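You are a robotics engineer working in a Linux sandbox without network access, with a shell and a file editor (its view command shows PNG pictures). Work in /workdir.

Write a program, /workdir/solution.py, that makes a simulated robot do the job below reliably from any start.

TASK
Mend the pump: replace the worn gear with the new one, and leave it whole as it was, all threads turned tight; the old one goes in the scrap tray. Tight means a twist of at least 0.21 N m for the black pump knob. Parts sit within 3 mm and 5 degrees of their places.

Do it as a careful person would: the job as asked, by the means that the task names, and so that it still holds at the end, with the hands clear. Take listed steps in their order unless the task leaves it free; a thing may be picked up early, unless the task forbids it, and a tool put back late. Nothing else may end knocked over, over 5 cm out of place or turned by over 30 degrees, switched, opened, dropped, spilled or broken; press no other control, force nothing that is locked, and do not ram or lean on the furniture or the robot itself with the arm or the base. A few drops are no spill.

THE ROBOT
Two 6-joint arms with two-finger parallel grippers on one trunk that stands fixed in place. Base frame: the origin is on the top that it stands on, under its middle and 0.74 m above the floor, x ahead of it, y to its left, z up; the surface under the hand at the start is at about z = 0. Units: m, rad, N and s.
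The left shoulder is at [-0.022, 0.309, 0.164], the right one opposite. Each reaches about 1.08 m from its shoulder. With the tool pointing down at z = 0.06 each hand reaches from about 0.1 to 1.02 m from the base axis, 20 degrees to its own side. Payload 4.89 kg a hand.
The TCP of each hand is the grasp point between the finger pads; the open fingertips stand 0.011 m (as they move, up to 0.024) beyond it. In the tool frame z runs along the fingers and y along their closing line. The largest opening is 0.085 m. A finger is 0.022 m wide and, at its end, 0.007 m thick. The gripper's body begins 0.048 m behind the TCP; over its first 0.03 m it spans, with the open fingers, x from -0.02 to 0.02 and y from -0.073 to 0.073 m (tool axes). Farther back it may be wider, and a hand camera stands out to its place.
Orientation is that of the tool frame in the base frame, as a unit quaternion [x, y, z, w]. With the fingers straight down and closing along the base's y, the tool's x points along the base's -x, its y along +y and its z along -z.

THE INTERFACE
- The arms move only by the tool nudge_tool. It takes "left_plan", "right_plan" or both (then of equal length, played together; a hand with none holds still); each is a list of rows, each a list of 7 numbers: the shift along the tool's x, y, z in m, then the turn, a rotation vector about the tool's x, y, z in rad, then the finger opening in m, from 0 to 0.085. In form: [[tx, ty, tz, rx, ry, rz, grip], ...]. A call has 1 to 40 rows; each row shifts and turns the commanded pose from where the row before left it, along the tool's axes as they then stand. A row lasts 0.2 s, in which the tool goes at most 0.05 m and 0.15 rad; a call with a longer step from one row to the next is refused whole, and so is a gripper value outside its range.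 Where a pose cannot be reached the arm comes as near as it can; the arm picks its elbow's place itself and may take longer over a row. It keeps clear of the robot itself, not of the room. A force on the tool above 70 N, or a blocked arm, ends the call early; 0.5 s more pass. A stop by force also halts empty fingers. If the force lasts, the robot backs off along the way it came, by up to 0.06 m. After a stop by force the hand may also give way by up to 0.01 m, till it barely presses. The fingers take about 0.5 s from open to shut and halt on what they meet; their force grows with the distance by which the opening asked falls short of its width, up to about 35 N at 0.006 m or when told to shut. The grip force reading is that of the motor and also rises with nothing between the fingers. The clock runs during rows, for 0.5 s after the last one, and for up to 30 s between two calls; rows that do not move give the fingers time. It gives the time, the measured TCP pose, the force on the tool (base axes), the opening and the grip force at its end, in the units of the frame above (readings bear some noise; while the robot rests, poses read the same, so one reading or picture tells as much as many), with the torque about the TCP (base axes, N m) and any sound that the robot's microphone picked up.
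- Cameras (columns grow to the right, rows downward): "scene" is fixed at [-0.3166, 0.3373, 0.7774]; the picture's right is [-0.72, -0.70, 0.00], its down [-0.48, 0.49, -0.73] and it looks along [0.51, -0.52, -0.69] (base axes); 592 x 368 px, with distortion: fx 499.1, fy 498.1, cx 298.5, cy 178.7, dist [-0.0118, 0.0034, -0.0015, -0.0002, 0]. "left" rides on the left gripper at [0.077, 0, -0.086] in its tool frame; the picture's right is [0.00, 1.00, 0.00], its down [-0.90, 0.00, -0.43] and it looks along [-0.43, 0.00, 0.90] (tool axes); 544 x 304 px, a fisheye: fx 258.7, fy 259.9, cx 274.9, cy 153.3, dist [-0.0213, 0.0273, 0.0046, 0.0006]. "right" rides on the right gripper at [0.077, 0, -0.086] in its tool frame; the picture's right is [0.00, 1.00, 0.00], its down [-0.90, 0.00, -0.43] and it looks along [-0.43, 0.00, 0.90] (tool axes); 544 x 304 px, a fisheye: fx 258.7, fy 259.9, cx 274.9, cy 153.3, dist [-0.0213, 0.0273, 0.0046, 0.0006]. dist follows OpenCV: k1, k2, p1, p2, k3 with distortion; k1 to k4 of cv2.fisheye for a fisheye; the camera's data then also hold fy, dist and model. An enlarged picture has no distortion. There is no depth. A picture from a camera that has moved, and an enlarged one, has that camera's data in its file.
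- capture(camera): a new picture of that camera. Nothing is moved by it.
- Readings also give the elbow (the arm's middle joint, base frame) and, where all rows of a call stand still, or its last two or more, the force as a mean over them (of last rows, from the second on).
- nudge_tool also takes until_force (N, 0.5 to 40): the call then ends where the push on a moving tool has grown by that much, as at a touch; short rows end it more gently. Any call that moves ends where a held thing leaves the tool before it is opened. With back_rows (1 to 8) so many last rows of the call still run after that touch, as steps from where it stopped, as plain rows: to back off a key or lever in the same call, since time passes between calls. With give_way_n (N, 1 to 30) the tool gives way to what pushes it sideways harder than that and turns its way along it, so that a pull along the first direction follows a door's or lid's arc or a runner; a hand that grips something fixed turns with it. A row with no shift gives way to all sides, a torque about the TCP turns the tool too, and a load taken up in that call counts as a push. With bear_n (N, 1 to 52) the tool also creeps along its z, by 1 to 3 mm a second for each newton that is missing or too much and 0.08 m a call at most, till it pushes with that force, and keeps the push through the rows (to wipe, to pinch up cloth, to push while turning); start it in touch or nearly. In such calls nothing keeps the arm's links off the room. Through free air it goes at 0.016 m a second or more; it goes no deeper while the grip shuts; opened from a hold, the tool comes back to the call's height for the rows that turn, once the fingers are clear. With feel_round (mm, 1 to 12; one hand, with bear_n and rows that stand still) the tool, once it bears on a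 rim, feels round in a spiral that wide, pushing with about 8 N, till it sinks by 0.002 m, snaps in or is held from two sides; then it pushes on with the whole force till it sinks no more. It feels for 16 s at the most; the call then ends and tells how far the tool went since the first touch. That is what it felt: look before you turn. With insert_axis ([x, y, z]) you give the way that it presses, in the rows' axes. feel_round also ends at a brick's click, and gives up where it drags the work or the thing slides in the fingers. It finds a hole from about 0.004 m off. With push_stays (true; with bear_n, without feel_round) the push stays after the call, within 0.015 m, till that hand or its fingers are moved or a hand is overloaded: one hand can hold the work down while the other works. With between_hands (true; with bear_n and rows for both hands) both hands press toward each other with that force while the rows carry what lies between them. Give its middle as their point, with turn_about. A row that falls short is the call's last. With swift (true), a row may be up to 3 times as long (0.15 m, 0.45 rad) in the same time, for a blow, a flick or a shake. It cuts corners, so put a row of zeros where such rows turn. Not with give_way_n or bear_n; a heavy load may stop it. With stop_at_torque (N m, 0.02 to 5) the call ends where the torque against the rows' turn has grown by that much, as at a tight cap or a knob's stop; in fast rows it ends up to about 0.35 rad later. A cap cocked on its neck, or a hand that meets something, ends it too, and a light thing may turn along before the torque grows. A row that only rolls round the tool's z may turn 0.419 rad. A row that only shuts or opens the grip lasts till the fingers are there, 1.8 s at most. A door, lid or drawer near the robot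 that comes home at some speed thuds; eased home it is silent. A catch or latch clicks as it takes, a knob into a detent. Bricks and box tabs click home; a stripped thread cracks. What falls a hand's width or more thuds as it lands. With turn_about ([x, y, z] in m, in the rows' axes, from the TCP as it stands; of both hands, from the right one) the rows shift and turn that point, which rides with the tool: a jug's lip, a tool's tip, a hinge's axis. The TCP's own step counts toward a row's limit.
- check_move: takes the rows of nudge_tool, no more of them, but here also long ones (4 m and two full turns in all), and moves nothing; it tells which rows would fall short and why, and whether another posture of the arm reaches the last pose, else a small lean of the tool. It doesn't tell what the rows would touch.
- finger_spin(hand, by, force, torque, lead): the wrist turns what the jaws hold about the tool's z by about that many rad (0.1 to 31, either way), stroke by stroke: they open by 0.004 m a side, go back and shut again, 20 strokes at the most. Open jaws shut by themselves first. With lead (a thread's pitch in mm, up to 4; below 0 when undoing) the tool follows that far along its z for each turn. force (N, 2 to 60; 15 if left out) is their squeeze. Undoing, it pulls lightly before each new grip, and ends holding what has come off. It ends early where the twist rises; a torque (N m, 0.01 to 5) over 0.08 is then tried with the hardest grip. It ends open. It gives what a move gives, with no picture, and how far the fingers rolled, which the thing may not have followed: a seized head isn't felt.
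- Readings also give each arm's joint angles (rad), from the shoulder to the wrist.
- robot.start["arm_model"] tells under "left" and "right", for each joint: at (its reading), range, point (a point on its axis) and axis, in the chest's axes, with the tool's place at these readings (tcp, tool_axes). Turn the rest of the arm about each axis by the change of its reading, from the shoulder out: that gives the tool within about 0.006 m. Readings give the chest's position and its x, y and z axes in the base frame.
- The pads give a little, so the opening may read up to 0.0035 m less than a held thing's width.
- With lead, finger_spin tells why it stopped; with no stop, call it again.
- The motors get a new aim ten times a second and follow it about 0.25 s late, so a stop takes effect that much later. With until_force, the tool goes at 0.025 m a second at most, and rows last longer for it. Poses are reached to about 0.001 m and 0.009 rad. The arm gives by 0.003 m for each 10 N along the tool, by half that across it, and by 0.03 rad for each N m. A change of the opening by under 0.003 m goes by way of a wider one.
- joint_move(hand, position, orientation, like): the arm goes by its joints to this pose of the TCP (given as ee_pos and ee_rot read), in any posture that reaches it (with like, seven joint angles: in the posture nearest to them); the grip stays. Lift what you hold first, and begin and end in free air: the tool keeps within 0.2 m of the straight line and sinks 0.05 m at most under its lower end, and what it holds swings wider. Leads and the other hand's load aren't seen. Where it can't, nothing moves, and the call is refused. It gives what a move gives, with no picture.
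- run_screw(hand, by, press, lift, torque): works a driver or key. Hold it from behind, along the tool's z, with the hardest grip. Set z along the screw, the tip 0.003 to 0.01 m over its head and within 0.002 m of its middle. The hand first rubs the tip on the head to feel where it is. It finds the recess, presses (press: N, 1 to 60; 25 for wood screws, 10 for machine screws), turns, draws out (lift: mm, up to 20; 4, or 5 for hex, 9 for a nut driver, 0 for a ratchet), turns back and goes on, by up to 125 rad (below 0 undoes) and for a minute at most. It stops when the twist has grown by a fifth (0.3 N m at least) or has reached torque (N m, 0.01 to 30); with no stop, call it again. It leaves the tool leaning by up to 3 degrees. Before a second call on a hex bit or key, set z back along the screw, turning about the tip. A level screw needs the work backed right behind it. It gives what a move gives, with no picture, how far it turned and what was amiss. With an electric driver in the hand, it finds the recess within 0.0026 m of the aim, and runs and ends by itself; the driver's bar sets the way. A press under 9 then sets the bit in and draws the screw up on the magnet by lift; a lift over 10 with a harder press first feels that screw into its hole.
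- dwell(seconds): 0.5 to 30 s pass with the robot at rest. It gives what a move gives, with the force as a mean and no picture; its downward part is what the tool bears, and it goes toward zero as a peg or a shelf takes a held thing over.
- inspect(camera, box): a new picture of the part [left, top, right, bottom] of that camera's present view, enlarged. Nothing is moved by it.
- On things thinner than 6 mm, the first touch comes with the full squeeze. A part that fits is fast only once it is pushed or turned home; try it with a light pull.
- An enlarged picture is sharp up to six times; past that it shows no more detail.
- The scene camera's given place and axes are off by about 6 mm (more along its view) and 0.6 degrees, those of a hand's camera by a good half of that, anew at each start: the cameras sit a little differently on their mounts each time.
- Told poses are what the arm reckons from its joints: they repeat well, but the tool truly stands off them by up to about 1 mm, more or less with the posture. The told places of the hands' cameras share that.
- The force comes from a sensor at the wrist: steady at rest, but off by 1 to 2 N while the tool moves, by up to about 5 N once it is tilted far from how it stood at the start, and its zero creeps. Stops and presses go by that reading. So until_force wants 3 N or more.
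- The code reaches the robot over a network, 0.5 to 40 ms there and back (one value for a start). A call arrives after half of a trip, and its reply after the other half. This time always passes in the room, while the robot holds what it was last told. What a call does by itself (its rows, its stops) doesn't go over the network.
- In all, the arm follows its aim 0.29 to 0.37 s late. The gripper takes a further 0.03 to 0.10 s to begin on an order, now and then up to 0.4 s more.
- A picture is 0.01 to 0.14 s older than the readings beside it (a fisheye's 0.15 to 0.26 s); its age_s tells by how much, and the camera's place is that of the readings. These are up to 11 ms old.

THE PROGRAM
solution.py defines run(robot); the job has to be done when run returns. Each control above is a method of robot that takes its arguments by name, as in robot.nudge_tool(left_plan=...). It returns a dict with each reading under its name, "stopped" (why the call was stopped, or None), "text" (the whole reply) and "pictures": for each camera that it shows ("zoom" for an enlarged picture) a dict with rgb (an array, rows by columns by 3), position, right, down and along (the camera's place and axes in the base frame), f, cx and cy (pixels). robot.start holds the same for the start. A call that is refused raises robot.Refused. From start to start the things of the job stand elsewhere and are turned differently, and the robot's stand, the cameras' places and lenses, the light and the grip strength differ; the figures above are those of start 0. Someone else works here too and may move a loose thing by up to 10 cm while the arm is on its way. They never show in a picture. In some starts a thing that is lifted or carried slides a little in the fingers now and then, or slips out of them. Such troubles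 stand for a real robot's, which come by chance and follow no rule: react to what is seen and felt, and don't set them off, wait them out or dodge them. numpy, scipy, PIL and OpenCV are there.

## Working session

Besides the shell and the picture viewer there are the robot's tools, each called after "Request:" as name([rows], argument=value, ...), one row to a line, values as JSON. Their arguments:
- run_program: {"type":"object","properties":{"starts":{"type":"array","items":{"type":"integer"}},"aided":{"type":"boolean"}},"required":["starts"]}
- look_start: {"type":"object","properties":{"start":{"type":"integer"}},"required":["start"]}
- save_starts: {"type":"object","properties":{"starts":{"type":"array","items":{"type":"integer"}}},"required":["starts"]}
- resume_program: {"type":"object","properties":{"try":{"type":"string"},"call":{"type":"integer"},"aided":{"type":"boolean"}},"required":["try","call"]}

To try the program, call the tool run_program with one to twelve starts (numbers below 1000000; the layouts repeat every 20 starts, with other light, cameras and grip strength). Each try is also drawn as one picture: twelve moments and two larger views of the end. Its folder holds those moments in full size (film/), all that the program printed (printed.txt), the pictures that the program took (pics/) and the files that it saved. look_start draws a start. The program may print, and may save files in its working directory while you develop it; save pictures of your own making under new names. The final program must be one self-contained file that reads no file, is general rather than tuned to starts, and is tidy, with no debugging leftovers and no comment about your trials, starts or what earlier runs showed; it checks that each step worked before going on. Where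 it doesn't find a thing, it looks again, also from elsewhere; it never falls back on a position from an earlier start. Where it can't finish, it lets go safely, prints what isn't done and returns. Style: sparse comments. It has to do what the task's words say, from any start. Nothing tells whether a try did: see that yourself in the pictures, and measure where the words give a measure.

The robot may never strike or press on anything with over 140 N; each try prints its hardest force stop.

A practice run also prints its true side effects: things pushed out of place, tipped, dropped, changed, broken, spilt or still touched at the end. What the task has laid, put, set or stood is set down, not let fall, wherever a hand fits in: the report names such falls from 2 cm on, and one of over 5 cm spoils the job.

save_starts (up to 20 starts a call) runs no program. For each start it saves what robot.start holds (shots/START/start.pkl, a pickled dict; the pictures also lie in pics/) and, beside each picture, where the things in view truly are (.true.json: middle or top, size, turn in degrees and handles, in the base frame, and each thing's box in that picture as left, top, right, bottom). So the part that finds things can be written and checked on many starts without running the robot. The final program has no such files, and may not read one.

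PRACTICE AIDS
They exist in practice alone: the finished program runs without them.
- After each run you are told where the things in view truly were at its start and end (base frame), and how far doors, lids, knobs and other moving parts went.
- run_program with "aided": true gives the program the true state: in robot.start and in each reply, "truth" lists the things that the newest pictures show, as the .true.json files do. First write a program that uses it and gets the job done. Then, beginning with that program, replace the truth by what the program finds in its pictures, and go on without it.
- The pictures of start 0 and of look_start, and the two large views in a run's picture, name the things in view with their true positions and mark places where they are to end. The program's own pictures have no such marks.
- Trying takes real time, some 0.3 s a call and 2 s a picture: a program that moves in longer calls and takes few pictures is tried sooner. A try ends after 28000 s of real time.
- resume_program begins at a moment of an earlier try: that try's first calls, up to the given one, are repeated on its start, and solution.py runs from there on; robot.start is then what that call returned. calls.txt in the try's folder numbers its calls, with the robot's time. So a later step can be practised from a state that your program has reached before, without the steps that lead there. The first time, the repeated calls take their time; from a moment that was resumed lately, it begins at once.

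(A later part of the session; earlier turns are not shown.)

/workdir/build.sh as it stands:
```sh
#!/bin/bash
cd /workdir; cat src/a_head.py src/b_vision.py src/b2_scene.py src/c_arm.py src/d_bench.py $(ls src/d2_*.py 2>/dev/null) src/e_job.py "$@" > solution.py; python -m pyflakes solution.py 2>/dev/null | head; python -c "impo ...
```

```bash
cd /workdir && cat src/e_job.py; cat dbg.py 2>/dev/null || cat src/dbg.py
```

```text
KNOB_GRIP_Z = 0.029
TWIST_AT_SEAT, TWISTS_WHEN_TIGHT = 0.15, (0.5, 0.35)


class Job(Bench):
    def __init__(self, robot):
        super().__init__(robot)
        self.todo = [("find the pump, the new gear and the tray", self.survey),
                     ("take off the first knob", lambda: self.remove_knob(self.knobs[0])),
                     ("take off the second knob", lambda: self.remove_knob(self.knobs[1])),
                     ("take off the cover", lambda: self.clear_off(self.cover)),
                     ("find the worn gear", self.find_worn_gear),
                     ("put the worn gear in the tray", self.scrap_gear),
                     ("fit the new gear", self.fit_gear),
                     ("fit the cover", self.fit_cover),
                     ("fit and tighten the first knob", lambda: self.fit_knob(self.knobs[0])),
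                     ("fit and tighten the second knob", lambda: self.fit_knob(self.knobs[1])),
                     ("check the result", self.check_result)]

    def work(self):
        slips = 0
        while self.todo:
            try:
                self.todo[0][1]()
                self.todo.pop(0)
            except Slipped as slip:
                slips += 1
                if slips > 12:
                    raise Failed("the parts keep slipping from the fingers")
                self.after_slip(slip.args[0])

    def after_slip(self, part):
        for arm in self.arms:
            if arm.opening == 0:
                arm.go(shifted(arm.aim, 0.05 * UP), stride=0.025)
        self.locate(part)

    def withdraw(self):
        for arm in self.arms:
            if arm.load:
                self.set_aside(arm, self.pump)
            elif arm.opening == 0:
                arm.set_grip(min(arm.gap + 0.012, 0.085))
            arm.go(at_height(arm.aim, max(arm.aim[2, 3], 0.3)))

    def survey(self):
        for arm in self.arms:
            arm.go(at_height(arm.aim, 0.42), settle=0)
        views = []
        for view in self.overviews():
            views.append(view)
            pumps = pump_sightings(views)[:3] if len(views) > 1 else []
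            if not pumps:
                continue
            tray, gear = (self.best_sighting(views, shape) for shape in (TRAY, NEW_GEAR))
            if tray is None or gear is None:
                continue
            self.tray, self.new_gear = Thing(TRAY, tray), Thing(NEW_GEAR, gear)
            for pose in pumps:
                self.pump = Thing(PUMP, pose)
                self.things = [self.pump, self.tray, self.new_gear, Thing(CLOSED_PUMP, pose)]
                self.table = Table(views, self.things)
                if self.measure_pump():
                    return
        raise Failed("the pump, the tray or the new gear was not found")

    @staticmethod
    def best_sighting(views, shape):
        found = [(rank + apart(pos(T), view.eye), T) for view in views
                 for rank, T in enumerate(sightings(view, shape))]
        return min(found, key=lambda f: f[0], default=(0, None))[1]

    def serves_pump(self, arm):
        """Whether the arm can turn its hand through the wrist's whole travel on both knobs."""
        for end in (-1, 1):
            p = apply(self.pump.pose, np.array([end * STUD_OUT, 0, COVER_Z + KNOB_GRIP_Z]))
            low, high = arm.yaw_range(frame(p))
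            self.make_way(arm)
            if not self.route(arm, frame(p + 0.05 * UP, low), *(frame(p, a) for a in np.linspace(low, high, 3))):
                return False
        return True

    def measure_pump(self):
        """Look at the knobs from all round, which also tells how the camera sits on the hand."""
        arm = next((arm for arm in self.arms if self.serves_pump(arm)), None)
        if arm is None:
            return False
        self.main, self.helper = arm, next(other for other in self.arms if other is not arm)
        middle, views = pos(self.pump.pose), []
        for yaw, x, y, z in ((0, 0.03, 0, 0.27), (0, 0.05, 0.04, 0.145), (1, 0, 0, 0.15), (2, 0.02, -0.04, 0.145),
                             (-1, 0.02, 0, 0.15)):
            pose = moved(frame(middle + z * UP, arm.sign * yaw * PI / 2), [x, arm.sign * y, 0, 0, 0, 0])
            if len(views) < 4 and self.reach(arm, pose):
                views.append(arm.zoom(middle + STUD_Z * UP, 0.075))
        if len(views) < 3:
            return False
        guess = [moved(self.pump.pose, [end * STUD_OUT, 0, COVER_Z, 0, 0, 0]) for end in (-1, 1)]
        mount, poses, supports = calibrate(views, KNOB, guess)
        a, b = pos(poses[0]), pos(poses[1])
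        if np.median(supports) < 0.6 or abs(apart(a, b) - 2 * STUD_OUT) > 0.002:
            return False
        arm.mount = mount
        self.pump.pose = frame((a + b) / 2 * [1, 1, 0], np.arctan2(*(b - a)[1::-1]))
        yaw = min(yaw_of(self.pump.pose) + np.array([0, PI]),
                  key=lambda yaw: abs(wrap(yaw - np.mean(arm.yaw_range(self.pump.pose)))))
        self.pump.pose = frame(pos(self.pump.pose), yaw)
        self.knobs = [Thing(KNOB, T, T) for T in poses]
        home = shifted(self.pump.pose, HOUSING_Z * UP)
        self.cover, self.worn_gear = Thing(COVER, home, home), None
        self.things[3:] = [*self.knobs, self.cover]
        self.heights = {knob: 0.0 for knob in self.knobs}
        return True

    def knob_grip(self, knob, way):
        """The hand on a knob on its stud at the start of a stroke, and the stroke's angle."""
        p = pos(knob.home) + (self.heights[knob] + KNOB_GRIP_Z) * UP
        low, high = self.main.yaw_range(frame(p))
        return frame(p, low if way > 0 else high), way * (high - low)

    def come_to_knob(self, knob, way):
        arm, hand = self.main, self.knob_grip(knob, way)[0]
        arm.opening = KNOB.width + 0.012
        self.travel(arm, backed(hand, 0.045))
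        if arm.feel(hand, 7):
            raise Failed("something is in the way at a knob")

    def regrip_knob(self, knob, way):
        """Turn the open fingers back and shut them on the knob again; returns the stroke's angle."""
        arm = self.main
        hand, angle = self.knob_grip(knob, way)
        arm.opening = KNOB.width + 0.012
        arm.play(arm.still() + arm.roll(arm.yaw_for(hand, 0) - arm.unwound(arm.aim), hand[2, 3] - arm.aim[2, 3]))
        arm.go(hand, settle=1)
        arm.set_grip(0)
        if not arm.holds(KNOB.width):
            raise Failed("a knob is not on its stud")
        handle = KNOB.handles[0][0]
        arm.grip = Grip(np.eye(4), frame(KNOB_GRIP_Z * UP), handle, KNOB.width, KNOB.rests(handle))
        return angle

    def on_thread(self):
        """A light pull tells whether the thread holds the knob."""
        arm, z = self.main, self.main.pose[2, 3]
        arm.play(arm.rows([at_height(arm.aim, z + 0.0035)]) + arm.still(3))
        return arm.pose[2, 3] < z + 0.0017

    def unscrew(self, knob):
        """Undo the knob and lift it off its stud."""
        arm = self.main
        self.come_to_knob(knob, 1)
        for _ in range(20):
            angle = self.regrip_knob(knob, 1)
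            rise = min(angle / (2 * PI) * PITCH, THREAD_LENGTH + 0.0005 - self.heights[knob])
            arm.play(arm.roll(angle, rise))
            self.heights[knob] += rise
            if self.heights[knob] < THREAD_LENGTH - PITCH or self.on_thread():
                continue
            arm.load, arm.offset = knob, frame(-KNOB_GRIP_Z * UP)
            if self.lift(arm, 8):
                return
            arm.load = None
        raise Failed("a knob does not come off")

    def clear_off(self, part):
        """See that the loose part ends on the table, clear of the pump."""
        for _ in range(4):
            if self.pump.distance(part.points()).min() > 0.008 and part.points()[:, 2].min() < 0.01:
                return
            self.set_aside(self.pick(part)[0], self.pump)
        raise Failed(f"the {part.shape.name} could not be laid aside")

    def remove_knob(self, knob):
        if knob.pose is knob.home:
            self.unscrew(knob)
            self.set_aside(self.main, self.pump)
        self.clear_off(knob)

    def gear_in_chamber(self, shape, ends):
        """Look straight down into the chamber for a gear of this colour; returns its pose or None."""
        arm, found = self.main, []
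        for turn, back in ((0, 0.07), (-arm.sign * PI / 2, 0.07), (0, 0.05)):
            for end in ends:
                place = moved(self.pump.pose, [end * GEAR_OUT, 0, CHAMBER_Z, 0, 0, 0])
                if self.reach(arm, moved(moved(place, [0, 0, 0.095, 0, 0, turn]), [back, 0, 0, 0, 0, 0])):
                    gear = Thing(shape, place)
                    if self.look(arm, gear, 0.005) and apart(pos(gear.pose), pos(place)) < 0.002:
                        return gear.pose
        return None

    def find_worn_gear(self):
        pose = self.gear_in_chamber(WORN_GEAR, (-1, 1))
        if pose is None:
            raise Failed("the worn gear was not seen in the pump")
        self.worn_gear, self.new_gear.home = Thing(WORN_GEAR, pose, pose), pose
        opposite = pos(pose) + 2 * (pos(self.pump.pose) - pos(pose)) * [1, 1, 0]
        self.things += [self.worn_gear, Thing(DRIVE_GEAR, frame(opposite))]

    def scrap_gear(self):
        gear, way = self.worn_gear, None
        for _ in range(5):
            if (np.abs(apply(inv(self.tray.pose), gear.middle())) < [0.05, 0.035, 0.025]).all():
                return
            arm = self.pick(gear, way)[0]
            if self.put_in_tray(arm):
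                return
            if arm.load:
                self.set_aside(arm, self.tray)
            self.find_tray()
            way = self.way_to_tray()
        raise Failed("the worn gear could not be put in the tray")

    def tray_floor(self):
        return shifted(self.tray.pose, TRAY_FLOOR * UP)

    def way_to_tray(self):
        """The arm and the lean of its hand with which a gear can be stood in the tray."""
        gear = Thing(WORN_GEAR, self.tray_floor())
        for lean in (lean for lean in LEANS if lean >= 0):
            for arm in sorted(self.arms, key=lambda arm: apart(arm.base, pos(self.tray.pose))):
                self.make_way(arm)
                if any(self.route(arm, shifted(grip.hand, 0.04 * UP), grip.hand)
                       for _, grip in self.grips(gear, [arm], [lean])[:6]):
                    return [arm], [lean]
        raise Failed("the tray is out of reach")

    def find_tray(self):
        views = []
        for view in self.overviews():
            views.append(view)
            pose = self.best_sighting(views, TRAY)
            if pose is not None and len(views) > 1:
                self.tray.pose = pose
                return
        raise Failed("the tray was not found")

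    def redness_round(self, arm, place, radius):
        """The share of red on a small circle round the place."""
        view = arm.capture()
        X = pos(place) + np.c_[disc(radius), np.zeros(48)]
        uv = view.project(X[view.sees(X)])
        return map_coordinates(colours(view)["red"], uv.T[::-1], order=0).sum() / max(len(uv), 1)

    def put_in_tray(self, arm):
        floor = self.tray_floor()
        hands = [frame(pos(floor), yaw_of(arm.aim) - yaw_of(hand) + turn) @ hand
                 for _, hand in arm.grip.rests[:1] for turn in sorted(np.arange(-5, 7) * PI / 6, key=abs)]
        return self.set_down(arm, hands, 0.036) and self.redness_round(arm, floor, 0.032) > 0.5

    def fetch(self, part):
        """Have the part upright in the main hand, if need be by way of handier places and attitudes."""
        for _ in range(9):
            arm, exact = self.pick(part)
            square = tilt_of(arm.offset) < 0.03 and apart(pos(arm.offset), (0, 0)) < 0.008
            if arm is self.main and exact and square and arm.grip.width == part.shape.width:
                return
            self.set_aside(arm, self.pump)
        raise Failed(f"the {part.shape.name} could not be gripped square")

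    def over_seat(self, part, place, yaw):
        """The hand, near this yaw, that has its load in the place."""
        offset = frame(pos(self.main.offset), yaw_of(self.main.offset))
        if part.shape is KNOB:
            return frame(pos(place) - apply(frame(0, yaw), pos(offset)), yaw)
        return turned_near(place, yaw + yaw_of(offset), part.shape.period) @ inv(offset)

    def seat(self, part, place, yaws, depth):
        """Lower the load into its place, depth deep, with the hand near one of these yaws; True when it is down."""
        arm = self.main
        for _ in range(2):
            for yaw in yaws:
                T = self.over_seat(part, place, yaw)
                if self.reach(arm, shifted(T, (depth + 0.014) * UP), T):
                    break
            else:
                return False
            if not self.look_at_load(arm) or tilt_of(arm.offset) > 0.06:
                return False
            T = self.over_seat(part, place, yaw)
            arm.go(shifted(T, (depth + 0.004) * UP), stride=0.02)
            touched = arm.feel(shifted(T, -0.005 * UP), 6)
            if arm.pose[2, 3] > T[2, 3] + 0.004:
                if part.shape is NEW_GEAR:
                    arm.play(arm.roll(0.3, rate=0.04) + arm.roll(-0.6, rate=0.04) + arm.roll(0.3, rate=0.04), bear_n=6)
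                arm.play(arm.still(3), bear_n=10, feel_round=4)
            if touched and abs(arm.pose[2, 3] - T[2, 3]) < 0.004:
                return True
            arm.feel(at_height(arm.aim, T[2, 3] + depth + 0.014), 30)
        return False

    def fit(self, part, place, yaws, depth):
        for _ in range(4):
            self.fetch(part)
            if self.seat(part, place, yaws(), depth):
                part.pose = part.home
                return
            self.set_aside(self.main, self.pump)
        raise Failed(f"the {part.shape.name} does not go into its place")

    def fit_gear(self):
        gear, yaw = self.new_gear, yaw_of(self.pump.pose)
        self.fit(gear, gear.home, lambda: [yaw], HOUSING_Z - CHAMBER_Z)
        self.release(self.main)
        end = np.sign(apply(inv(self.pump.pose), pos(gear.home))[0])
        if self.gear_in_chamber(NEW_GEAR, [end]) is None:
            raise Failed("the new gear is not seen in its chamber")

    def fit_cover(self):
        def yaws():
            return yaw_of(self.cover.home) - yaw_of(self.main.offset) + np.array([0, PI])

        self.fit(self.cover, self.cover.home, yaws, STUD_Z - HOUSING_Z)
        self.release(self.main)

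    def screw_down(self, knob):
        """Turn the knob until it bears on the cover; False if it does not run down its thread."""
        arm, turns = self.main, 0.0
        for _ in range(11):
            angle = self.regrip_knob(knob, -1)
            fall = min(-angle / (2 * PI) * PITCH, self.heights[knob])
            push = arm.rows([backed(arm.aim, -0.001)]) if turns < 2 or not fall else []
            before = arm.unwound(arm.pose)
            free = arm.play(push + arm.roll(angle, -fall, 0.4 if turns < 5 else 0.2), stop_at_torque=TWIST_AT_SEAT)
            turns += (before - arm.unwound(arm.pose)) / (2 * PI)
            self.heights[knob] = max(THREAD_LENGTH - turns * PITCH, 0)
            if not free:
                return turns * PITCH > 0.7 * THREAD_LENGTH
        self.heights[knob] = THREAD_LENGTH
        return False

    def tighten(self, knob):
        arm = self.main
        for twist in TWISTS_WHEN_TIGHT:
            self.regrip_knob(knob, -1)
            if not arm.play(arm.roll(-1.0, rate=0.05), stop_at_torque=twist):
                return True
        return False

    def fit_knob(self, knob):
        arm, loose = self.main, shifted(knob.home, THREAD_LENGTH * UP)
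        for _ in range(3):
            self.heights[knob] = THREAD_LENGTH
            if knob.pose is knob.home:
                self.come_to_knob(knob, -1)
            else:
                yaw = yaw_of(self.knob_grip(knob, -1)[0]) - 0.1
                self.fit(knob, loose, lambda: [yaw], STUD_Z - loose[2, 3])
                arm.load = None
            tight = self.screw_down(knob) and self.tighten(knob)
            self.release(arm)
            if tight:
                return
            self.remove_knob(knob)
        raise Failed("a knob could not be turned tight")

    def check_result(self):
        arm = self.main
        self.travel(arm, frame(pos(self.pump.pose) + 0.16 * UP))
        for knob in self.knobs:
            if not self.look(arm, knob, 0.008) or apart(pos(knob.pose), pos(knob.home)) > 0.002:
                raise Failed("a knob does not sit right")


def run(robot):
    job = Job(robot)
    for step in (job.work, job.withdraw):
        try:
            step()
        except (Failed, Slipped, robot.Refused) as why:
            print("Stopped:", why)
    print("Not done: " + "; ".join(name for name, _ in job.todo) if job.todo else "The pump is mended.")


import sys, time, traceback
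np.set_printoptions(suppress=True, linewidth=200, precision=2)
_shots = []; _truth = [None]
_log = open('log.txt', 'w'); _n = [0]; _t0 = time.time(); _T = [0]
def L(*a):
    print(*a, file=_log, flush=True)
def who(k=2):
    f = sys._getframe(k); out = []
    while f and len(out) < 3:
        if f.f_code.co_name not in ('<genexpr>', '<lambda>', '<listcomp>', 'work', 'run', 'w', 'travel'): out.append(f.f_code.co_name)
        f = f.f_back
    return '<'.join(out)
def F(T): return '%s y%.1f t%.1f' % ((pos(T) * 1000).round(1), np.degrees(yaw_of(T)), np.degrees(tilt_of(T)))
_read = Arm.read
def read(h, r):
    _read(h, r); _T[0] = r['time']
    std = {'stopped', 'text', 'time', 'truth', 'pictures', 'chest position', 'chest axes', 'arm_model'}
    extra = {k: v for k, v in r.items() if k not in std and not k.startswith(('left_', 'right_', 'stopped')) and 'allow a turn' not in k}
    st = (r['stopped'] or '').replace('the force on the tool changed by as much as was asked', 'TOUCH').replace('the commanded pose now lies on the row', '')[:140]
    L('#%d t%.0f %s %s | %s u%.2f gap%.1f f%s tw%.2f %s %s' % (_n[0], r['time'], h.side[0], who(3), F(h.pose), h.unwound(h.pose), h.gap * 1000, h.force.round(1), h.twist, st, extra or ''))
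Arm.read = read
def wrapf(name, show):
    f = globals()[name]
    def w(*a, **k):
        r = f(*a, **k)
        if 'calibrate' not in who(): L('   ', name, who(), show(r, a))
        return r
    globals()[name] = w
wrapf('match', lambda r, a: '#%d %s %.2f %s' % (_n[0], a[1].name, r[0], F(r[1])))
wrapf('refine', lambda r, a: '#%d %s %.2f %s' % (_n[0], a[1].name, r[0], F(inv(a[0].hand) @ r[1] if len(a) > 3 else r[1])))
wrapf('calibrate', lambda r, a: '%s %s %s' % (r[0] * 1000, [F(T) for T in r[1]], np.round(r[2], 2)))
wrapf('sightings', lambda r, a: '#%d %s %s' % (_n[0], a[1].name, [F(T) for T in r]))
wrapf('pump_sightings', lambda r, a: [F(T) for T in r[:3]])
wrapf('fit_freely', lambda r, a: '#%d %s n%d spot %s -> %.2f %s axis %s mid %s' % (_n[0], a[1].name, len(a[0]), a[2] * 1000, r[0], F(r[1]), r[1][:3, 2], apply(r[1], a[1].middle) * 1000))
wrapf('spots', lambda r, a: '#%d %s %s' % (_n[0], a[1].name, [((p * 1000).round(), round(float(s), 2)) for p, s in sorted(r, key=lambda f: -f[1])[:6]]))
class Proxy:
    def __init__(s, r): s._r = r
    def __getattr__(s, k):
        f = getattr(s._r, k)
        if k in ('start', 'Refused'): return f
        def w(**a):
            _n[0] += 1
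            r = f(**a)
            if k in ('capture', 'inspect'): _shots.append(_n[0]); _truth[0] = r.get('truth')
            if k == 'check_move' and 'short' in r['text']: L('    no', who(), r['text'][:110].replace('\n', ' '))
            if r.get('truth') and k in ('capture',): L('    truth', [(t['name'][-9:], t.get('centre', t.get('top')), t.get('yaw'), t.get('tilt')) for t in r['truth']])
            return r
        return w
_run = run
_slip = Job.after_slip
def after_slip(s, part):
    print('SLIP', part.shape.name, '#%d' % _n[0], F(part.pose)); return _slip(s, part)
Job.after_slip = after_slip
def run(robot):
    try: _run(Proxy(robot))
    except Exception: L(traceback.format_exc()); print(traceback.format_exc()[-600:])
    print('calls', _n[0], 'robot s %.0f' % _T[0], 'real s %.0f' % (time.time() - _t0))
```

```bash
cd /workdir && ./build.sh dbg.py
```

```text
1634 solution.py
```

Request:
run_program(starts=[1,7,9,10], aided=true)

```text
start 1: the program ran to its end; ended at 342 s after 225 calls; force stops 0; side effects: none; picture: runs/012_start1/film.png
truly, at the start (base frame, m): new gear middle [0.224, -0.227, 0.018], turned -68.0 degrees; white pump cover middle [0.23, -0.02, 0.058], turned -90.0 degrees; black pump knob middle [0.23, 0.031, 0.082], turned -90.0 degrees; black pump knob middle [0.23, -0.071, 0.082], turned -90.0 degrees; scrap tray top [0.23, 0.25, 0.004], turned -87.0 degrees; leaflet middle [0.455, -0.152, 0.133], turned -101.0 degrees; grease carton middle [0.56, 0.41, 0.02], turned -82.0 degrees
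truly, at the end (base frame, m): steel drive gear middle [0.23, -0.004, 0.048], turned -90.0 degrees; new gear middle [0.23, -0.037, 0.048], turned -72.0 degrees; white pump cover middle [0.112, 0.139, 0.012], turned -89.0 degrees; black pump knob middle [0.26, 0.1, 0.012], turned 103.0 degrees; black pump knob middle [0.131, -0.049, 0.012], turned 103.0 degrees; worn gear middle [0.23, 0.249, 0.022], turned -72.0 degrees; scrap tray top [0.23, 0.25, 0.004], turned -87.0 degrees; scrap tray middle [0.23, 0.25, 0.014], turned -87.0 degrees
Stopped: the left arm was stopped on its way
Not done: fit the cover; fit and tighten the first knob; fit and tighten the second knob; check the result
calls 225 robot s 342 real s 555

start 7: the program ran to its end; ended at 680 s after 446 calls; force stops 0; side effects: none; picture: runs/012_start7/film.png
truly, at the start (base frame, m): new gear middle [0.362, 0.041, 0.018], turned -108.0 degrees; white pump cover middle [0.28, 0.03, 0.058], turned -90.0 degrees; black pump knob middle [0.28, 0.081, 0.082], turned -90.0 degrees; black pump knob middle [0.28, -0.021, 0.082], turned -90.0 degrees; scrap tray top [0.283, 0.167, 0.004], turned 1.0 degrees; leaflet middle [0.55, 0.067, 0.133], turned -78.0 degrees; grease carton middle [0.61, 0.46, 0.02], turned -82.0 degrees
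truly, at the end (base frame, m): white pump cover middle [0.28, 0.03, 0.058], turned -90.0 degrees; black pump knob middle [0.28, 0.081, 0.081], turned 110.0 degrees; black pump knob middle [0.28, -0.021, 0.081], turned 75.0 degrees; worn gear middle [0.287, 0.167, 0.022], turned -72.0 degrees; scrap tray top [0.284, 0.167, 0.004], turned 1.0 degrees; scrap tray middle [0.284, 0.167, 0.014], turned 1.0 degrees; leaflet middle [0.55, 0.067, 0.133], turned -78.0 degrees
Stopped: a knob does not sit right
Not done: check the result
calls 446 robot s 680 real s 1113

start 9: the program ran to its end; ended at 538 s after 276 calls; force stops 0; side effects: none; picture: runs/012_start9/film.png
truly, at the start (base frame, m): new gear middle [0.392, 0.102, 0.018], turned 52.0 degrees; white pump cover middle [0.28, 0.03, 0.058], turned -90.0 degrees; black pump knob middle [0.28, 0.081, 0.082], turned -90.0 degrees; black pump knob middle [0.28, -0.021, 0.082], turned -90.0 degrees; scrap tray top [0.28, 0.3, 0.004], turned -87.0 degrees; leaflet middle [0.586, 0.032, 0.133], turned -93.0 degrees; grease carton middle [0.61, 0.46, 0.02], turned -82.0 degrees; scrap tray middle [0.28, 0.3, 0.014], turned -87.0 degrees
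truly, at the end (base frame, m): new gear middle [0.28, 0.014, 0.048], turned 36.0 degrees; white pump cover middle [0.28, 0.03, 0.058], turned -90.0 degrees; black pump knob middle [0.28, 0.081, 0.081], turned 21.0 degrees; black pump knob middle [0.28, -0.021, 0.081], turned 133.0 degrees; worn gear middle [0.282, 0.298, 0.022], turned -72.0 degrees; scrap tray top [0.28, 0.3, 0.004], turned -87.0 degrees; leaflet middle [0.586, 0.032, 0.133], turned -93.0 degrees; scrap tray middle [0.28, 0.3, 0.014], turned -87.0 degrees
The pump is mended.
calls 276 robot s 538 real s 875

start 10: the program ran to its end; ended at 556 s after 272 calls; force stops 0; side effects: none; picture: runs/012_start10/film.png
truly, at the start (base frame, m): new gear middle [0.434, -0.07, 0.018], turned -110.0 degrees; white pump cover middle [0.28, -0.07, 0.058], turned -90.0 degrees; black pump knob middle [0.28, -0.019, 0.082], turned -90.0 degrees; black pump knob middle [0.28, -0.121, 0.082], turned -90.0 degrees; scrap tray top [0.28, 0.2, 0.004], turned -87.0 degrees; leaflet middle [0.594, -0.189, 0.133], turned -85.0 degrees; grease carton middle [0.61, 0.36, 0.02], turned -82.0 degrees; scrap tray middle [0.28, 0.2, 0.014], turned -87.0 degrees
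truly, at the end (base frame, m): new gear middle [0.28, -0.086, 0.048], turned -36.0 degrees; white pump cover middle [0.28, -0.07, 0.058], turned -90.0 degrees; black pump knob middle [0.28, -0.019, 0.081], turned 83.0 degrees; black pump knob middle [0.28, -0.121, 0.081], turned 120.0 degrees; worn gear middle [0.28, 0.201, 0.022], turned -72.0 degrees; scrap tray top [0.28, 0.2, 0.004], turned -87.0 degrees; leaflet middle [0.594, -0.189, 0.133], turned -85.0 degrees; scrap tray middle [0.28, 0.2, 0.014], turned -87.0 degrees
The pump is mended.
calls 272 robot s 556 real s 903
```

```bash
cd /workdir && tail -30 runs/012_start1/log.txt | cut -c1-260; echo; grep -v "^    no\|truth" runs/012_start7/log.txt | cut -c1-200 | tail -12
```

```text
    no can<route<reach right hand would fall short: row 4, 5, 6 (row 4: the arm would meet the robot's body; short by 0.011 m and 0.1
    no can<route<reach right hand would fall short: row 6, 7, 8 (row 6: the arm would meet the robot's body; short by 0.034 m and 0.1
    no can<route<reach right hand would fall short: row 3, 4, 5, 6, 7 (row 3: the arm would meet the other arm; short by 0.006 m and 
    no can<route<reach right hand would fall short: row 9, 10, 11 (row 9: the arm would meet the robot's body; short by 0.023 m and 0
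    no can<route<reach right hand would fall short: row 3, 4, 5, 6 (row 3: the arm would meet the robot's body; short by 0.016 m and 
    no can<route<reach right hand would fall short: row 10, 11, 12 (row 10: the arm would meet the other arm; short by 0.009 m and 0.
    no can<route<reach right hand would fall short: row 4, 5, 6 (row 4: the arm would meet the robot's body; short by 0.004 m and 0.0
    no can<route<reach right hand would fall short: row 6, 7, 8 (row 6: the arm would meet the robot's body; short by 0.017 m and 0.0
    no can<route<reach right hand would fall short: row 4, 5, 6 (row 4: the arm would meet the robot's body; short by 0.019 m and 0.3
    no can<route<reach right hand would fall short: row 8, 9, 10 (row 8: the arm would meet the robot's body; short by 0.061 m and 0.
    no can<route<reach right hand would fall short: row 3, 4, 5, 6, 7 (row 3: the arm would meet the other arm; short by 0.005 m and 
    no can<route<reach right hand would fall short: row 8, 9, 10 (row 8: the arm would meet the robot's body; short by 0.012 m and 0.
    no can<route<reach right hand would fall short: row 4, 5, 6 (row 4: the arm would meet the robot's body; short by 0.008 m and 0.1
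    no can<route<reach right hand would fall short: row 8, 9, 10 (row 8: the arm would meet the robot's body; short by 0.023 m and 0.
    no can<route<reach right hand would fall short: row 3, 4, 5, 6 (row 3: the arm would meet the other arm; short by 0.036 m and 0.5
    no can<route<reach right hand would fall short: row 10, 11, 12 (row 10: the arm would meet the other arm; short by 0.051 m and 0.
    no can<route<reach right hand would fall short: row 5, 6, 7 (row 5: the arm would meet the robot's body; short by 0.008 m and 0.2
    no can<route<reach right hand would fall short: row 9, 10, 11 (row 9: the arm would meet the robot's body; short by 0.017 m and 0
#213 t336 r go<make_way<reach | [ 329.9 -299.   598.9] y0.1 t0.1 u0.00 gap70.1 f[0.  0.9 1.3] tw0.01  
    no can<route<reach right hand would fall short: row 6, 7 (row 6: the arm would meet the robot's body; short by 0.009 m and 0.0 ra
    no can<route<reach right hand would fall short: row 11, 12 (row 11: the arm would meet the robot's body; short by 0.009 m and 0.0
    no can<route<reach right hand would fall short: row 6, 7 (row 6: the arm would meet the robot's body; short by 0.017 m and 0.0 ra
    no can<route<reach right hand would fall short: row 10, 11 (row 10: the arm would meet the robot's body; short by 0.015 m and 0.0
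    no can<route<reach right hand would fall short: row 5, 6, 7 (row 5: the arm would meet the robot's body; short by 0.009 m and 0.0
    no can<route<reach right hand would fall short: row 9, 10, 11 (row 9: the arm would meet the robot's body; short by 0.005 m and 0
    no can<route<reach right hand would fall short: row 4, 5, 6, 7 (row 4: the arm would meet the robot's body; short by 0.062 m and 
    no can<route<reach right hand would fall short: row 10, 11, 12 (row 10: the arm would meet the robot's body; short by 0.049 m and
#223 t340 l go<reach<hover_over | [199.5 209.9 320. ] y-49.2 t16.5 u-0.86 gap70.4 f[ 0.3 -0.1  0.7] tw-0.02 stopped in row 13 (left hand): the arm was blocked (forearm on something outside); the commanded pose is now the measured one {'the left forearm leant o
#224 t341 r go<withdraw<<module> | [ 329.9 -299.1  598.9] y0.1 t0.2 u0.00 gap70.1 f[0.1 0.8 0. ] tw0.02  {'the left forearm leant on something, up to 30 N': '', 'hardest press of base, trunk or arm so far': '76 N', 'stops so far': 1}
#225 t342 l go<withdraw<<module> | [199.6 209.7 319.6] y-49.3 t16.3 u-0.86 gap70.4 f[0.3 0.1 0.8] tw0.00  {'the left forearm leant on something, up to 8 N': '', 'hardest press of base, trunk or arm so far': '76 N', 'stops so far': 1}

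#436 t661 r go<regrip_knob<tighten | [279.6  80.5  99.5] y-139.1 t0.3 u3.85 gap44.5 f[ 0.3 -0.5  0.1] tw0.01  
#437 t662 r set_grip<regrip_knob<tighten | [279.5  80.7  99.7] y-139.1 t0.3 u3.85 gap31.6 f[ 0.3 -0.2  0.2] tw-0.01  
#438 t668 r tighten<fit_knob<<module> | [279.4  80.8  99.7] y-174.8 t0.1 u3.23 gap30.4 f[0.8 2.2 0.1] tw-0.30 stopped in row 14 (right hand): the torque grew by the amount asked; the commanded pose is
#439 t669 r set_grip<release<fit_knob | [279.3  80.9  99.7] y-174.0 t0.2 u3.25 gap45.6 f[ 0.2 -0.  -0.1] tw0.00  
#440 t671 r go<release<fit_knob | [279.   80.8 150.1] y-174.0 t0.1 u3.25 gap45.6 f[ 0.1 -0.4 -0.2] tw0.00  
#442 t677 r go<reach<check_result | [279.8  30.5 159.3] y0.3 t0.1 u0.01 gap45.6 f[ 0.2 -0.1  0. ] tw0.01  
    match look<check_result<<module> #443 knob 0.90 [279.5 -20.6  70. ] y15.0 t0.0
    refine look<check_result<<module> #443 knob 0.88 [279.5 -20.8  70. ] y15.4 t0.0
    match look<check_result<<module> #444 knob 0.46 [278.7  79.2  70. ] y55.0 t0.0
    refine look<check_result<<module> #444 knob 0.71 [279.5  81.4  70. ] y50.0 t0.0
#445 t679 r go<withdraw<<module> | [279.2  29.8 300. ] y0.3 t0.1 u0.01 gap45.6 f[ 0.  -0.7 -0.3] tw0.02  
#446 t680 l go<withdraw<<module> | [330.  300.5 599.7] y-0.1 t0.4 u-0.00 gap85.0 f[-0.2  0.1 -0.3] tw-0.01  
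```

View /workdir/runs/012_start1/film.png

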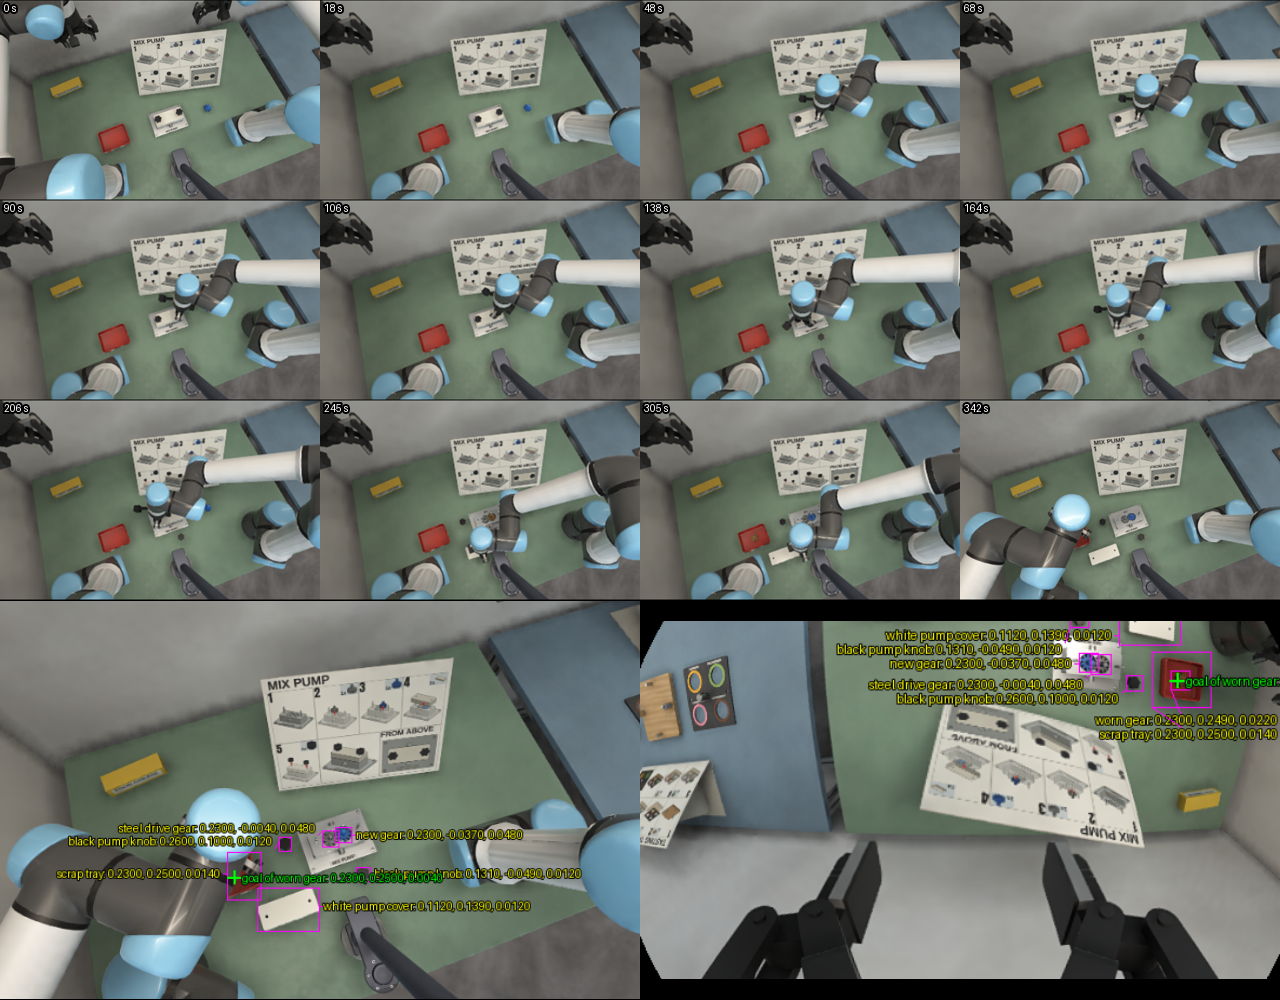

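```bash
cd /workdir && grep -v "truth" runs/012_start1/log.txt | cut -c1-190 | awk '/^    no/{n++; if(n<=2)print; next}{n=0; print}' | sed -n '95,230p'
```

```text
#104 t216 r feel<lift<unscrew | [229.8  30.6 125.8] y-138.7 t0.1 u3.86 gap31.7 f[ 0.1 -0.3 -0.9] tw-0.02  
#106 t220 r go<reach<set_down | [259.9 100.1  43.9] y-138.7 t0.3 u3.86 gap31.7 f[1.1 1.1 0. ] tw0.02  
#107 t222 r feel<set_down<set_aside | [260.1 100.1  29.2] y-138.7 t0.3 u3.86 gap31.7 f[1.  0.  1.1] tw0.03 stopped in row 5 (right hand): TOUCH; 's line, as far along as the tool got 
#108 t223 r set_grip<release<set_down | [260.1 100.1  29.1] y-138.7 t0.3 u3.86 gap46.4 f[0.9 0.3 0.2] tw0.02  
#109 t224 r go<release<set_down | [260.  100.1  79.5] y-138.7 t0.3 u3.86 gap46.4 f[ 0.8  0.6 -0.4] tw0.02  
#111 t230 r go<reach<hover_over | [229.9 -20.6 132.7] y90.0 t0.2 u1.57 gap70.4 f[0.9 0.8 0.2] tw0.00  
#112 t230 r go<grasp<pick | [229.7 -21.5 110.6] y90.0 t0.2 u1.57 gap70.4 f[ 0.5  0.5 -0.3] tw0.02  
#113 t233 r feel<grasp<pick | [229.9 -20.9  70.9] y90.0 t0.0 u1.57 gap70.4 f[0.8 0.7 0. ] tw0.03  
#114 t234 r go<grasp<pick | [229.9 -20.9  70.6] y90.0 t0.0 u1.57 gap70.4 f[0.7 0.8 0.2] tw0.02  
#115 t235 r set_grip<grasp<pick | [229.8 -21.   70.6] y90.0 t0.2 u1.57 gap56.0 f[0.7 0.5 0.5] tw-0.03  
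#116 t238 r feel<lift<pick | [229.6 -21.  121.5] y90.0 t0.2 u1.57 gap56.0 f[ 0.4  1.1 -2.6] tw0.01  
#118 t243 r go<reach<set_down | [110.   59.7  38.5] y90.0 t0.1 u1.57 gap56.0 f[ 0.8  0.7 -2.2] tw0.02  
#119 t244 r feel<set_down<set_aside | [110.2  60.1  24.8] y90.0 t0.1 u1.57 gap56.0 f[ 1.4  0.7 -1.2] tw0.02 stopped in row 5 (right hand): TOUCH; 's line, as far along as the tool got 
#120 t246 r set_grip<release<set_down | [110.2  60.1  24.8] y90.0 t0.1 u1.57 gap70.7 f[0.9 1.  0.1] tw0.02  
#121 t247 r go<release<set_down | [110.2  59.7  74.9] y90.0 t0.2 u1.57 gap70.7 f[ 0.6  0.2 -0.4] tw0.01  
#123 t249 r go<reach<gear_in_chamber | [230.5  32.7 124.8] y90.0 t0.2 u1.57 gap70.7 f[ 0.7  1.  -0.2] tw0.01  
    match look<gear_in_chamber<find_worn_gear #124 worn gear 0.91 [230.1 -36.7  30. ] y0.0 t0.0
    refine look<gear_in_chamber<find_worn_gear #124 worn gear 0.92 [230.2 -36.9  30. ] y0.0 t0.0
#126 t252 r go<reach<hover_over | [230.5 -36.6 133.5] y90.0 t0.2 u1.57 gap32.6 f[1.2 0.3 0.2] tw0.02  
#127 t252 r go<grasp<pick | [229.9 -37.1 112.1] y90.0 t0.2 u1.57 gap32.6 f[1.1 0.  0. ] tw0.04  
#128 t255 r feel<grasp<pick | [230.4 -36.9  72.6] y90.0 t0.2 u1.57 gap32.6 f[1.3 1.2 0.5] tw0.03  
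#129 t256 r go<grasp<pick | [230.4 -36.9  72.7] y90.0 t0.2 u1.57 gap32.6 f[1.2 1.3 0.5] tw0.02  
#130 t257 r set_grip<grasp<pick | [230.3 -36.9  72.7] y90.0 t0.1 u1.57 gap12.2 f[0.6 1.3 0.5] tw0.03  
#131 t259 r feel<lift<pick | [230.4 -37.3 101. ] y90.0 t0.4 u1.57 gap12.2 f[ 0.5  0.7 -0.2] tw0.01  
#133 t264 r go<reach<set_down | [229.9 247.9  81.3] y90.0 t0.4 u1.57 gap12.2 f[ 0.8  0.7 -0.3] tw0.02  
#134 t267 r feel<set_down<put_in_tray | [230.  247.8  46.6] y90.0 t0.0 u1.57 gap12.2 f[1.  0.1 0.3] tw0.02 stopped in row 9 (right hand): TOUCH; 's line, as far along as the tool got 
#135 t268 r set_grip<release<set_down | [230.  247.7  46.5] y90.0 t0.0 u1.57 gap26.2 f[ 0.6 -0.  -0.4] tw0.02  
#136 t269 r go<release<set_down | [230.  247.7  96.6] y90.0 t0.0 u1.57 gap26.2 f[ 0.8  0.7 -0.1] tw0.00  
#139 t274 r go<reach<hover_over | [ 221.8 -225.9  104.3] y90.0 t0.2 u1.57 gap32.3 f[ 0.4  0.2 -0.2] tw0.01  
    match look<pick<fetch #140 new gear 0.90 [ 223.7 -227.3    0. ] y3.0 t0.0
    refine look<pick<fetch #140 new gear 0.98 [ 224.  -227.4    0. ] y4.1 t0.0
#141 t275 r go<grasp<pick | [ 223.7 -227.6   82.7] y90.0 t0.2 u1.57 gap32.3 f[1.1 0.5 0.6] tw0.03  
#142 t278 r feel<grasp<pick | [ 223.9 -227.8   41.9] y90.0 t0.2 u1.57 gap32.3 f[0.6 0.2 0.4] tw0.05  
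#143 t279 r go<grasp<pick | [ 223.9 -227.8   42. ] y90.0 t0.2 u1.57 gap32.3 f[0.  0.4 0.3] tw0.03  
#144 t280 r set_grip<grasp<pick | [ 224.  -227.8   42.1] y90.2 t0.5 u1.57 gap12.2 f[0.8 0.2 0.9] tw0.03  
#145 t281 r feel<lift<pick | [ 223.7 -228.    53.7] y90.0 t0.5 u1.57 gap12.2 f[ 0.9  0.8 -1.3] tw0.01  
#147 t286 r go<reach<seat | [229.9 -37.9 101.7] y86.0 t0.1 u1.50 gap12.2 f[0.3 0.5 0.1] tw0.02  
    refine look_at_load<seat<fit #148 new gear 0.96 [  0.7  -0.3 -41.4] y-50.1 t0.5
    refine look_at_load<seat<fit #148 new gear 0.96 [  0.7  -0.3 -41.4] y-50.1 t0.5
    refine look_at_load<seat<fit #148 new gear 0.12 [  0.7  -0.2 -51.5] y-49.3 t0.5
#149 t287 r go<seat<fit | [229.9 -38.   90.9] y86.0 t0.3 u1.50 gap12.2 f[0.7 0.9 0.7] tw0.02  
#150 t289 r feel<seat<fit | [229.9 -37.3  72. ] y86.0 t0.1 u1.50 gap12.2 f[0.8 0.5 0.8] tw0.04 stopped in row 5 (right hand): TOUCH; 's line, as far along as the tool got 
#151 t290 r set_grip<release<fit_gear | [229.6 -38.3  71.7] y86.0 t0.1 u1.50 gap26.2 f[1.1 0.7 0.4] tw0.02  
#152 t291 r go<release<fit_gear | [229.8 -37.5 122. ] y86.0 t0.1 u1.50 gap26.2 f[-0.1  0.3 -0.3] tw0.00  
#154 t293 r go<reach<gear_in_chamber | [230.   32.4 125. ] y90.2 t0.2 u1.57 gap26.2 f[0.1 0.9 0.4] tw0.01  
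    match look<gear_in_chamber<fit_gear #155 new gear 0.82 [230.1 -37.2  30. ] y0.0 t0.0
    refine look<gear_in_chamber<fit_gear #155 new gear 0.90 [230.  -37.1  30. ] y-0.0 t0.0
#157 t296 r go<reach<hover_over | [109.6  59.7  86.7] y90.2 t0.2 u1.57 gap70.7 f[1.1 0.6 0.5] tw0.02  
    match look<pick<fetch #158 cover 0.90 [110.   62.2   0. ] y90.0 t0.0
    refine look<pick<fetch #158 cover 0.58 [111.   60.8   0. ] y90.0 t0.0
#159 t297 r go<grasp<pick | [111.3  60.6  65.3] y90.2 t0.2 u1.57 gap70.7 f[0.7 0.8 0.7] tw0.03  
#160 t300 r feel<grasp<pick | [111.3  60.6  24.2] y90.2 t0.1 u1.57 gap70.7 f[1.1 1.1 1.2] tw0.02  
#161 t301 r go<grasp<pick | [111.3  60.6  24.4] y90.2 t0.2 u1.57 gap70.7 f[1.  0.6 1.2] tw0.02  
#162 t302 r set_grip<grasp<pick | [111.3  60.6  24.4] y90.2 t0.2 u1.57 gap0.0 f[0.9 0.7 0.9] tw0.02  
#163 t303 r set_grip<grasp<pick | [111.3  60.6  24.3] y90.2 t0.2 u1.57 gap70.1 f[1.  0.6 1. ] tw0.02  
#164 t305 r go<grasp<pick | [111.   60.3  64.8] y90.2 t0.2 u1.57 gap70.1 f[ 0.3  0.6 -0.2] tw0.00  
#166 t309 r go<reach<overviews | [ 328.3 -239.9  421.4] y-0.1 t16.1 u-0.00 gap85.1 f[ 0.4  1.5 -0.2] tw0.06  
#167 t310 r go<reach<overviews | [ 329.2 -240.2  420.2] y-0.1 t16.1 u-0.00 gap85.1 f[0.5 1.5 0.3] tw0.05  
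#170 t313 r go<reach<overviews | [330.6 -29.4 419.7] y-0.2 t25.4 u-0.00 gap85.1 f[0.2 1.8 0.3] tw0.05  
    spots likely_spots<locate<pick #171 cover [(array([108., 140.,  12.]), 0.57), (array([476., 596.,  84.]), 0.28), (array([108., 580.,  84.]), 0.28)]
    no can<route<reach right hand would fall short: row 3, 4 (row 3: the arm would meet the other arm; short by 0.05 m and 0.052 rad;
    no can<route<reach right hand would fall short: row 5, 6 (row 5: the arm would meet the other arm; short by 0.027 m and 0.07 rad;
#175 t318 r go<reach<views_round | [ 73.6  35.8 161.6] y71.4 t0.3 u1.25 gap85.1 f[0.7 0.8 0.7] tw0.04  
#178 t321 r go<reach<views_round | [196.7  73.1 161.4] y142.9 t0.3 u2.49 gap85.1 f[0.6 0.1 0.2] tw0.02  
#181 t324 r go<reach<views_round | [198.5 202.6 161.7] y-145.2 t0.3 u3.75 gap85.1 f[0.7 1.  0.3] tw0.02  
    fit_freely locate<pick<fetch #182 cover n3 spot [108. 140.  12.] -> 0.90 [115.7 138.2  13. ] y90.6 t28.9 axis [-0.48 -0.    0.88] mid [109.94 138.16  23.49]
    no can<route<reach right hand would fall short: row 3, 4, 5, 6 (row 3: the arm would meet the robot's body; short by 0.006 m and 
    no can<route<reach right hand would fall short: row 8, 9, 10 (row 8: the arm would meet the robot's body; short by 0.052 m and 0.
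#213 t336 r go<make_way<reach | [ 329.9 -299.   598.9] y0.1 t0.1 u0.00 gap70.1 f[0.  0.9 1.3] tw0.01  
    no can<route<reach right hand would fall short: row 6, 7 (row 6: the arm would meet the robot's body; short by 0.009 m and 0.0 ra
    no can<route<reach right hand would fall short: row 11, 12 (row 11: the arm would meet the robot's body; short by 0.009 m and 0.0
#223 t340 l go<reach<hover_over | [199.5 209.9 320. ] y-49.2 t16.5 u-0.86 gap70.4 f[ 0.3 -0.1  0.7] tw-0.02 stopped in row 13 (left hand): the arm was blocked (forearm on something outside);
#224 t341 r go<withdraw<<module> | [ 329.9 -299.1  598.9] y0.1 t0.2 u0.00 gap70.1 f[0.1 0.8 0. ] tw0.02  {'the left forearm leant on something, up to 30 N': '', 'hardest press of base, trunk
#225 t342 l go<withdraw<<module> | [199.6 209.7 319.6] y-49.3 t16.3 u-0.86 gap70.4 f[0.3 0.1 0.8] tw0.00  {'the left forearm leant on something, up to 8 N': '', 'hardest press of base, trunk
```

```bash
cd /workdir && ls runs/012_start1/ runs/012_start1/film; grep "^#223" runs/012_start1/log.txt; grep -n "^223\|^ *223" runs/012_start1/calls.txt | cut -c1-400; tail -3 runs/012_start1/calls.txt | cut -c1-600
```

```text
runs/012_start1/:
calls.txt
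film
film.png
log.txt
pics
printed.txt
solution.py

runs/012_start1/film:
00_0s.png
01_18s.png
02_48s.png
03_68s.png
04_90s.png
05_106s.png
06_138s.png
07_164s.png
08_206s.png
09_245s.png
10_305s.png
11_342s.png
#223 t340 l go<reach<hover_over | [199.5 209.9 320. ] y-49.2 t16.5 u-0.86 gap70.4 f[ 0.3 -0.1  0.7] tw-0.02 stopped in row 13 (left hand): the arm was blocked (forearm on something outside); the commanded pose is now the measured one {'the left forearm leant on something, up to 119 N': '', 'hardest press of base, trunk or arm so far': '76 N', 'stops so far': 1}
223:223 339.5 s nudge_tool
223 339.5 s nudge_tool
224 340.6 s nudge_tool
225 341.8 s nudge_tool
```

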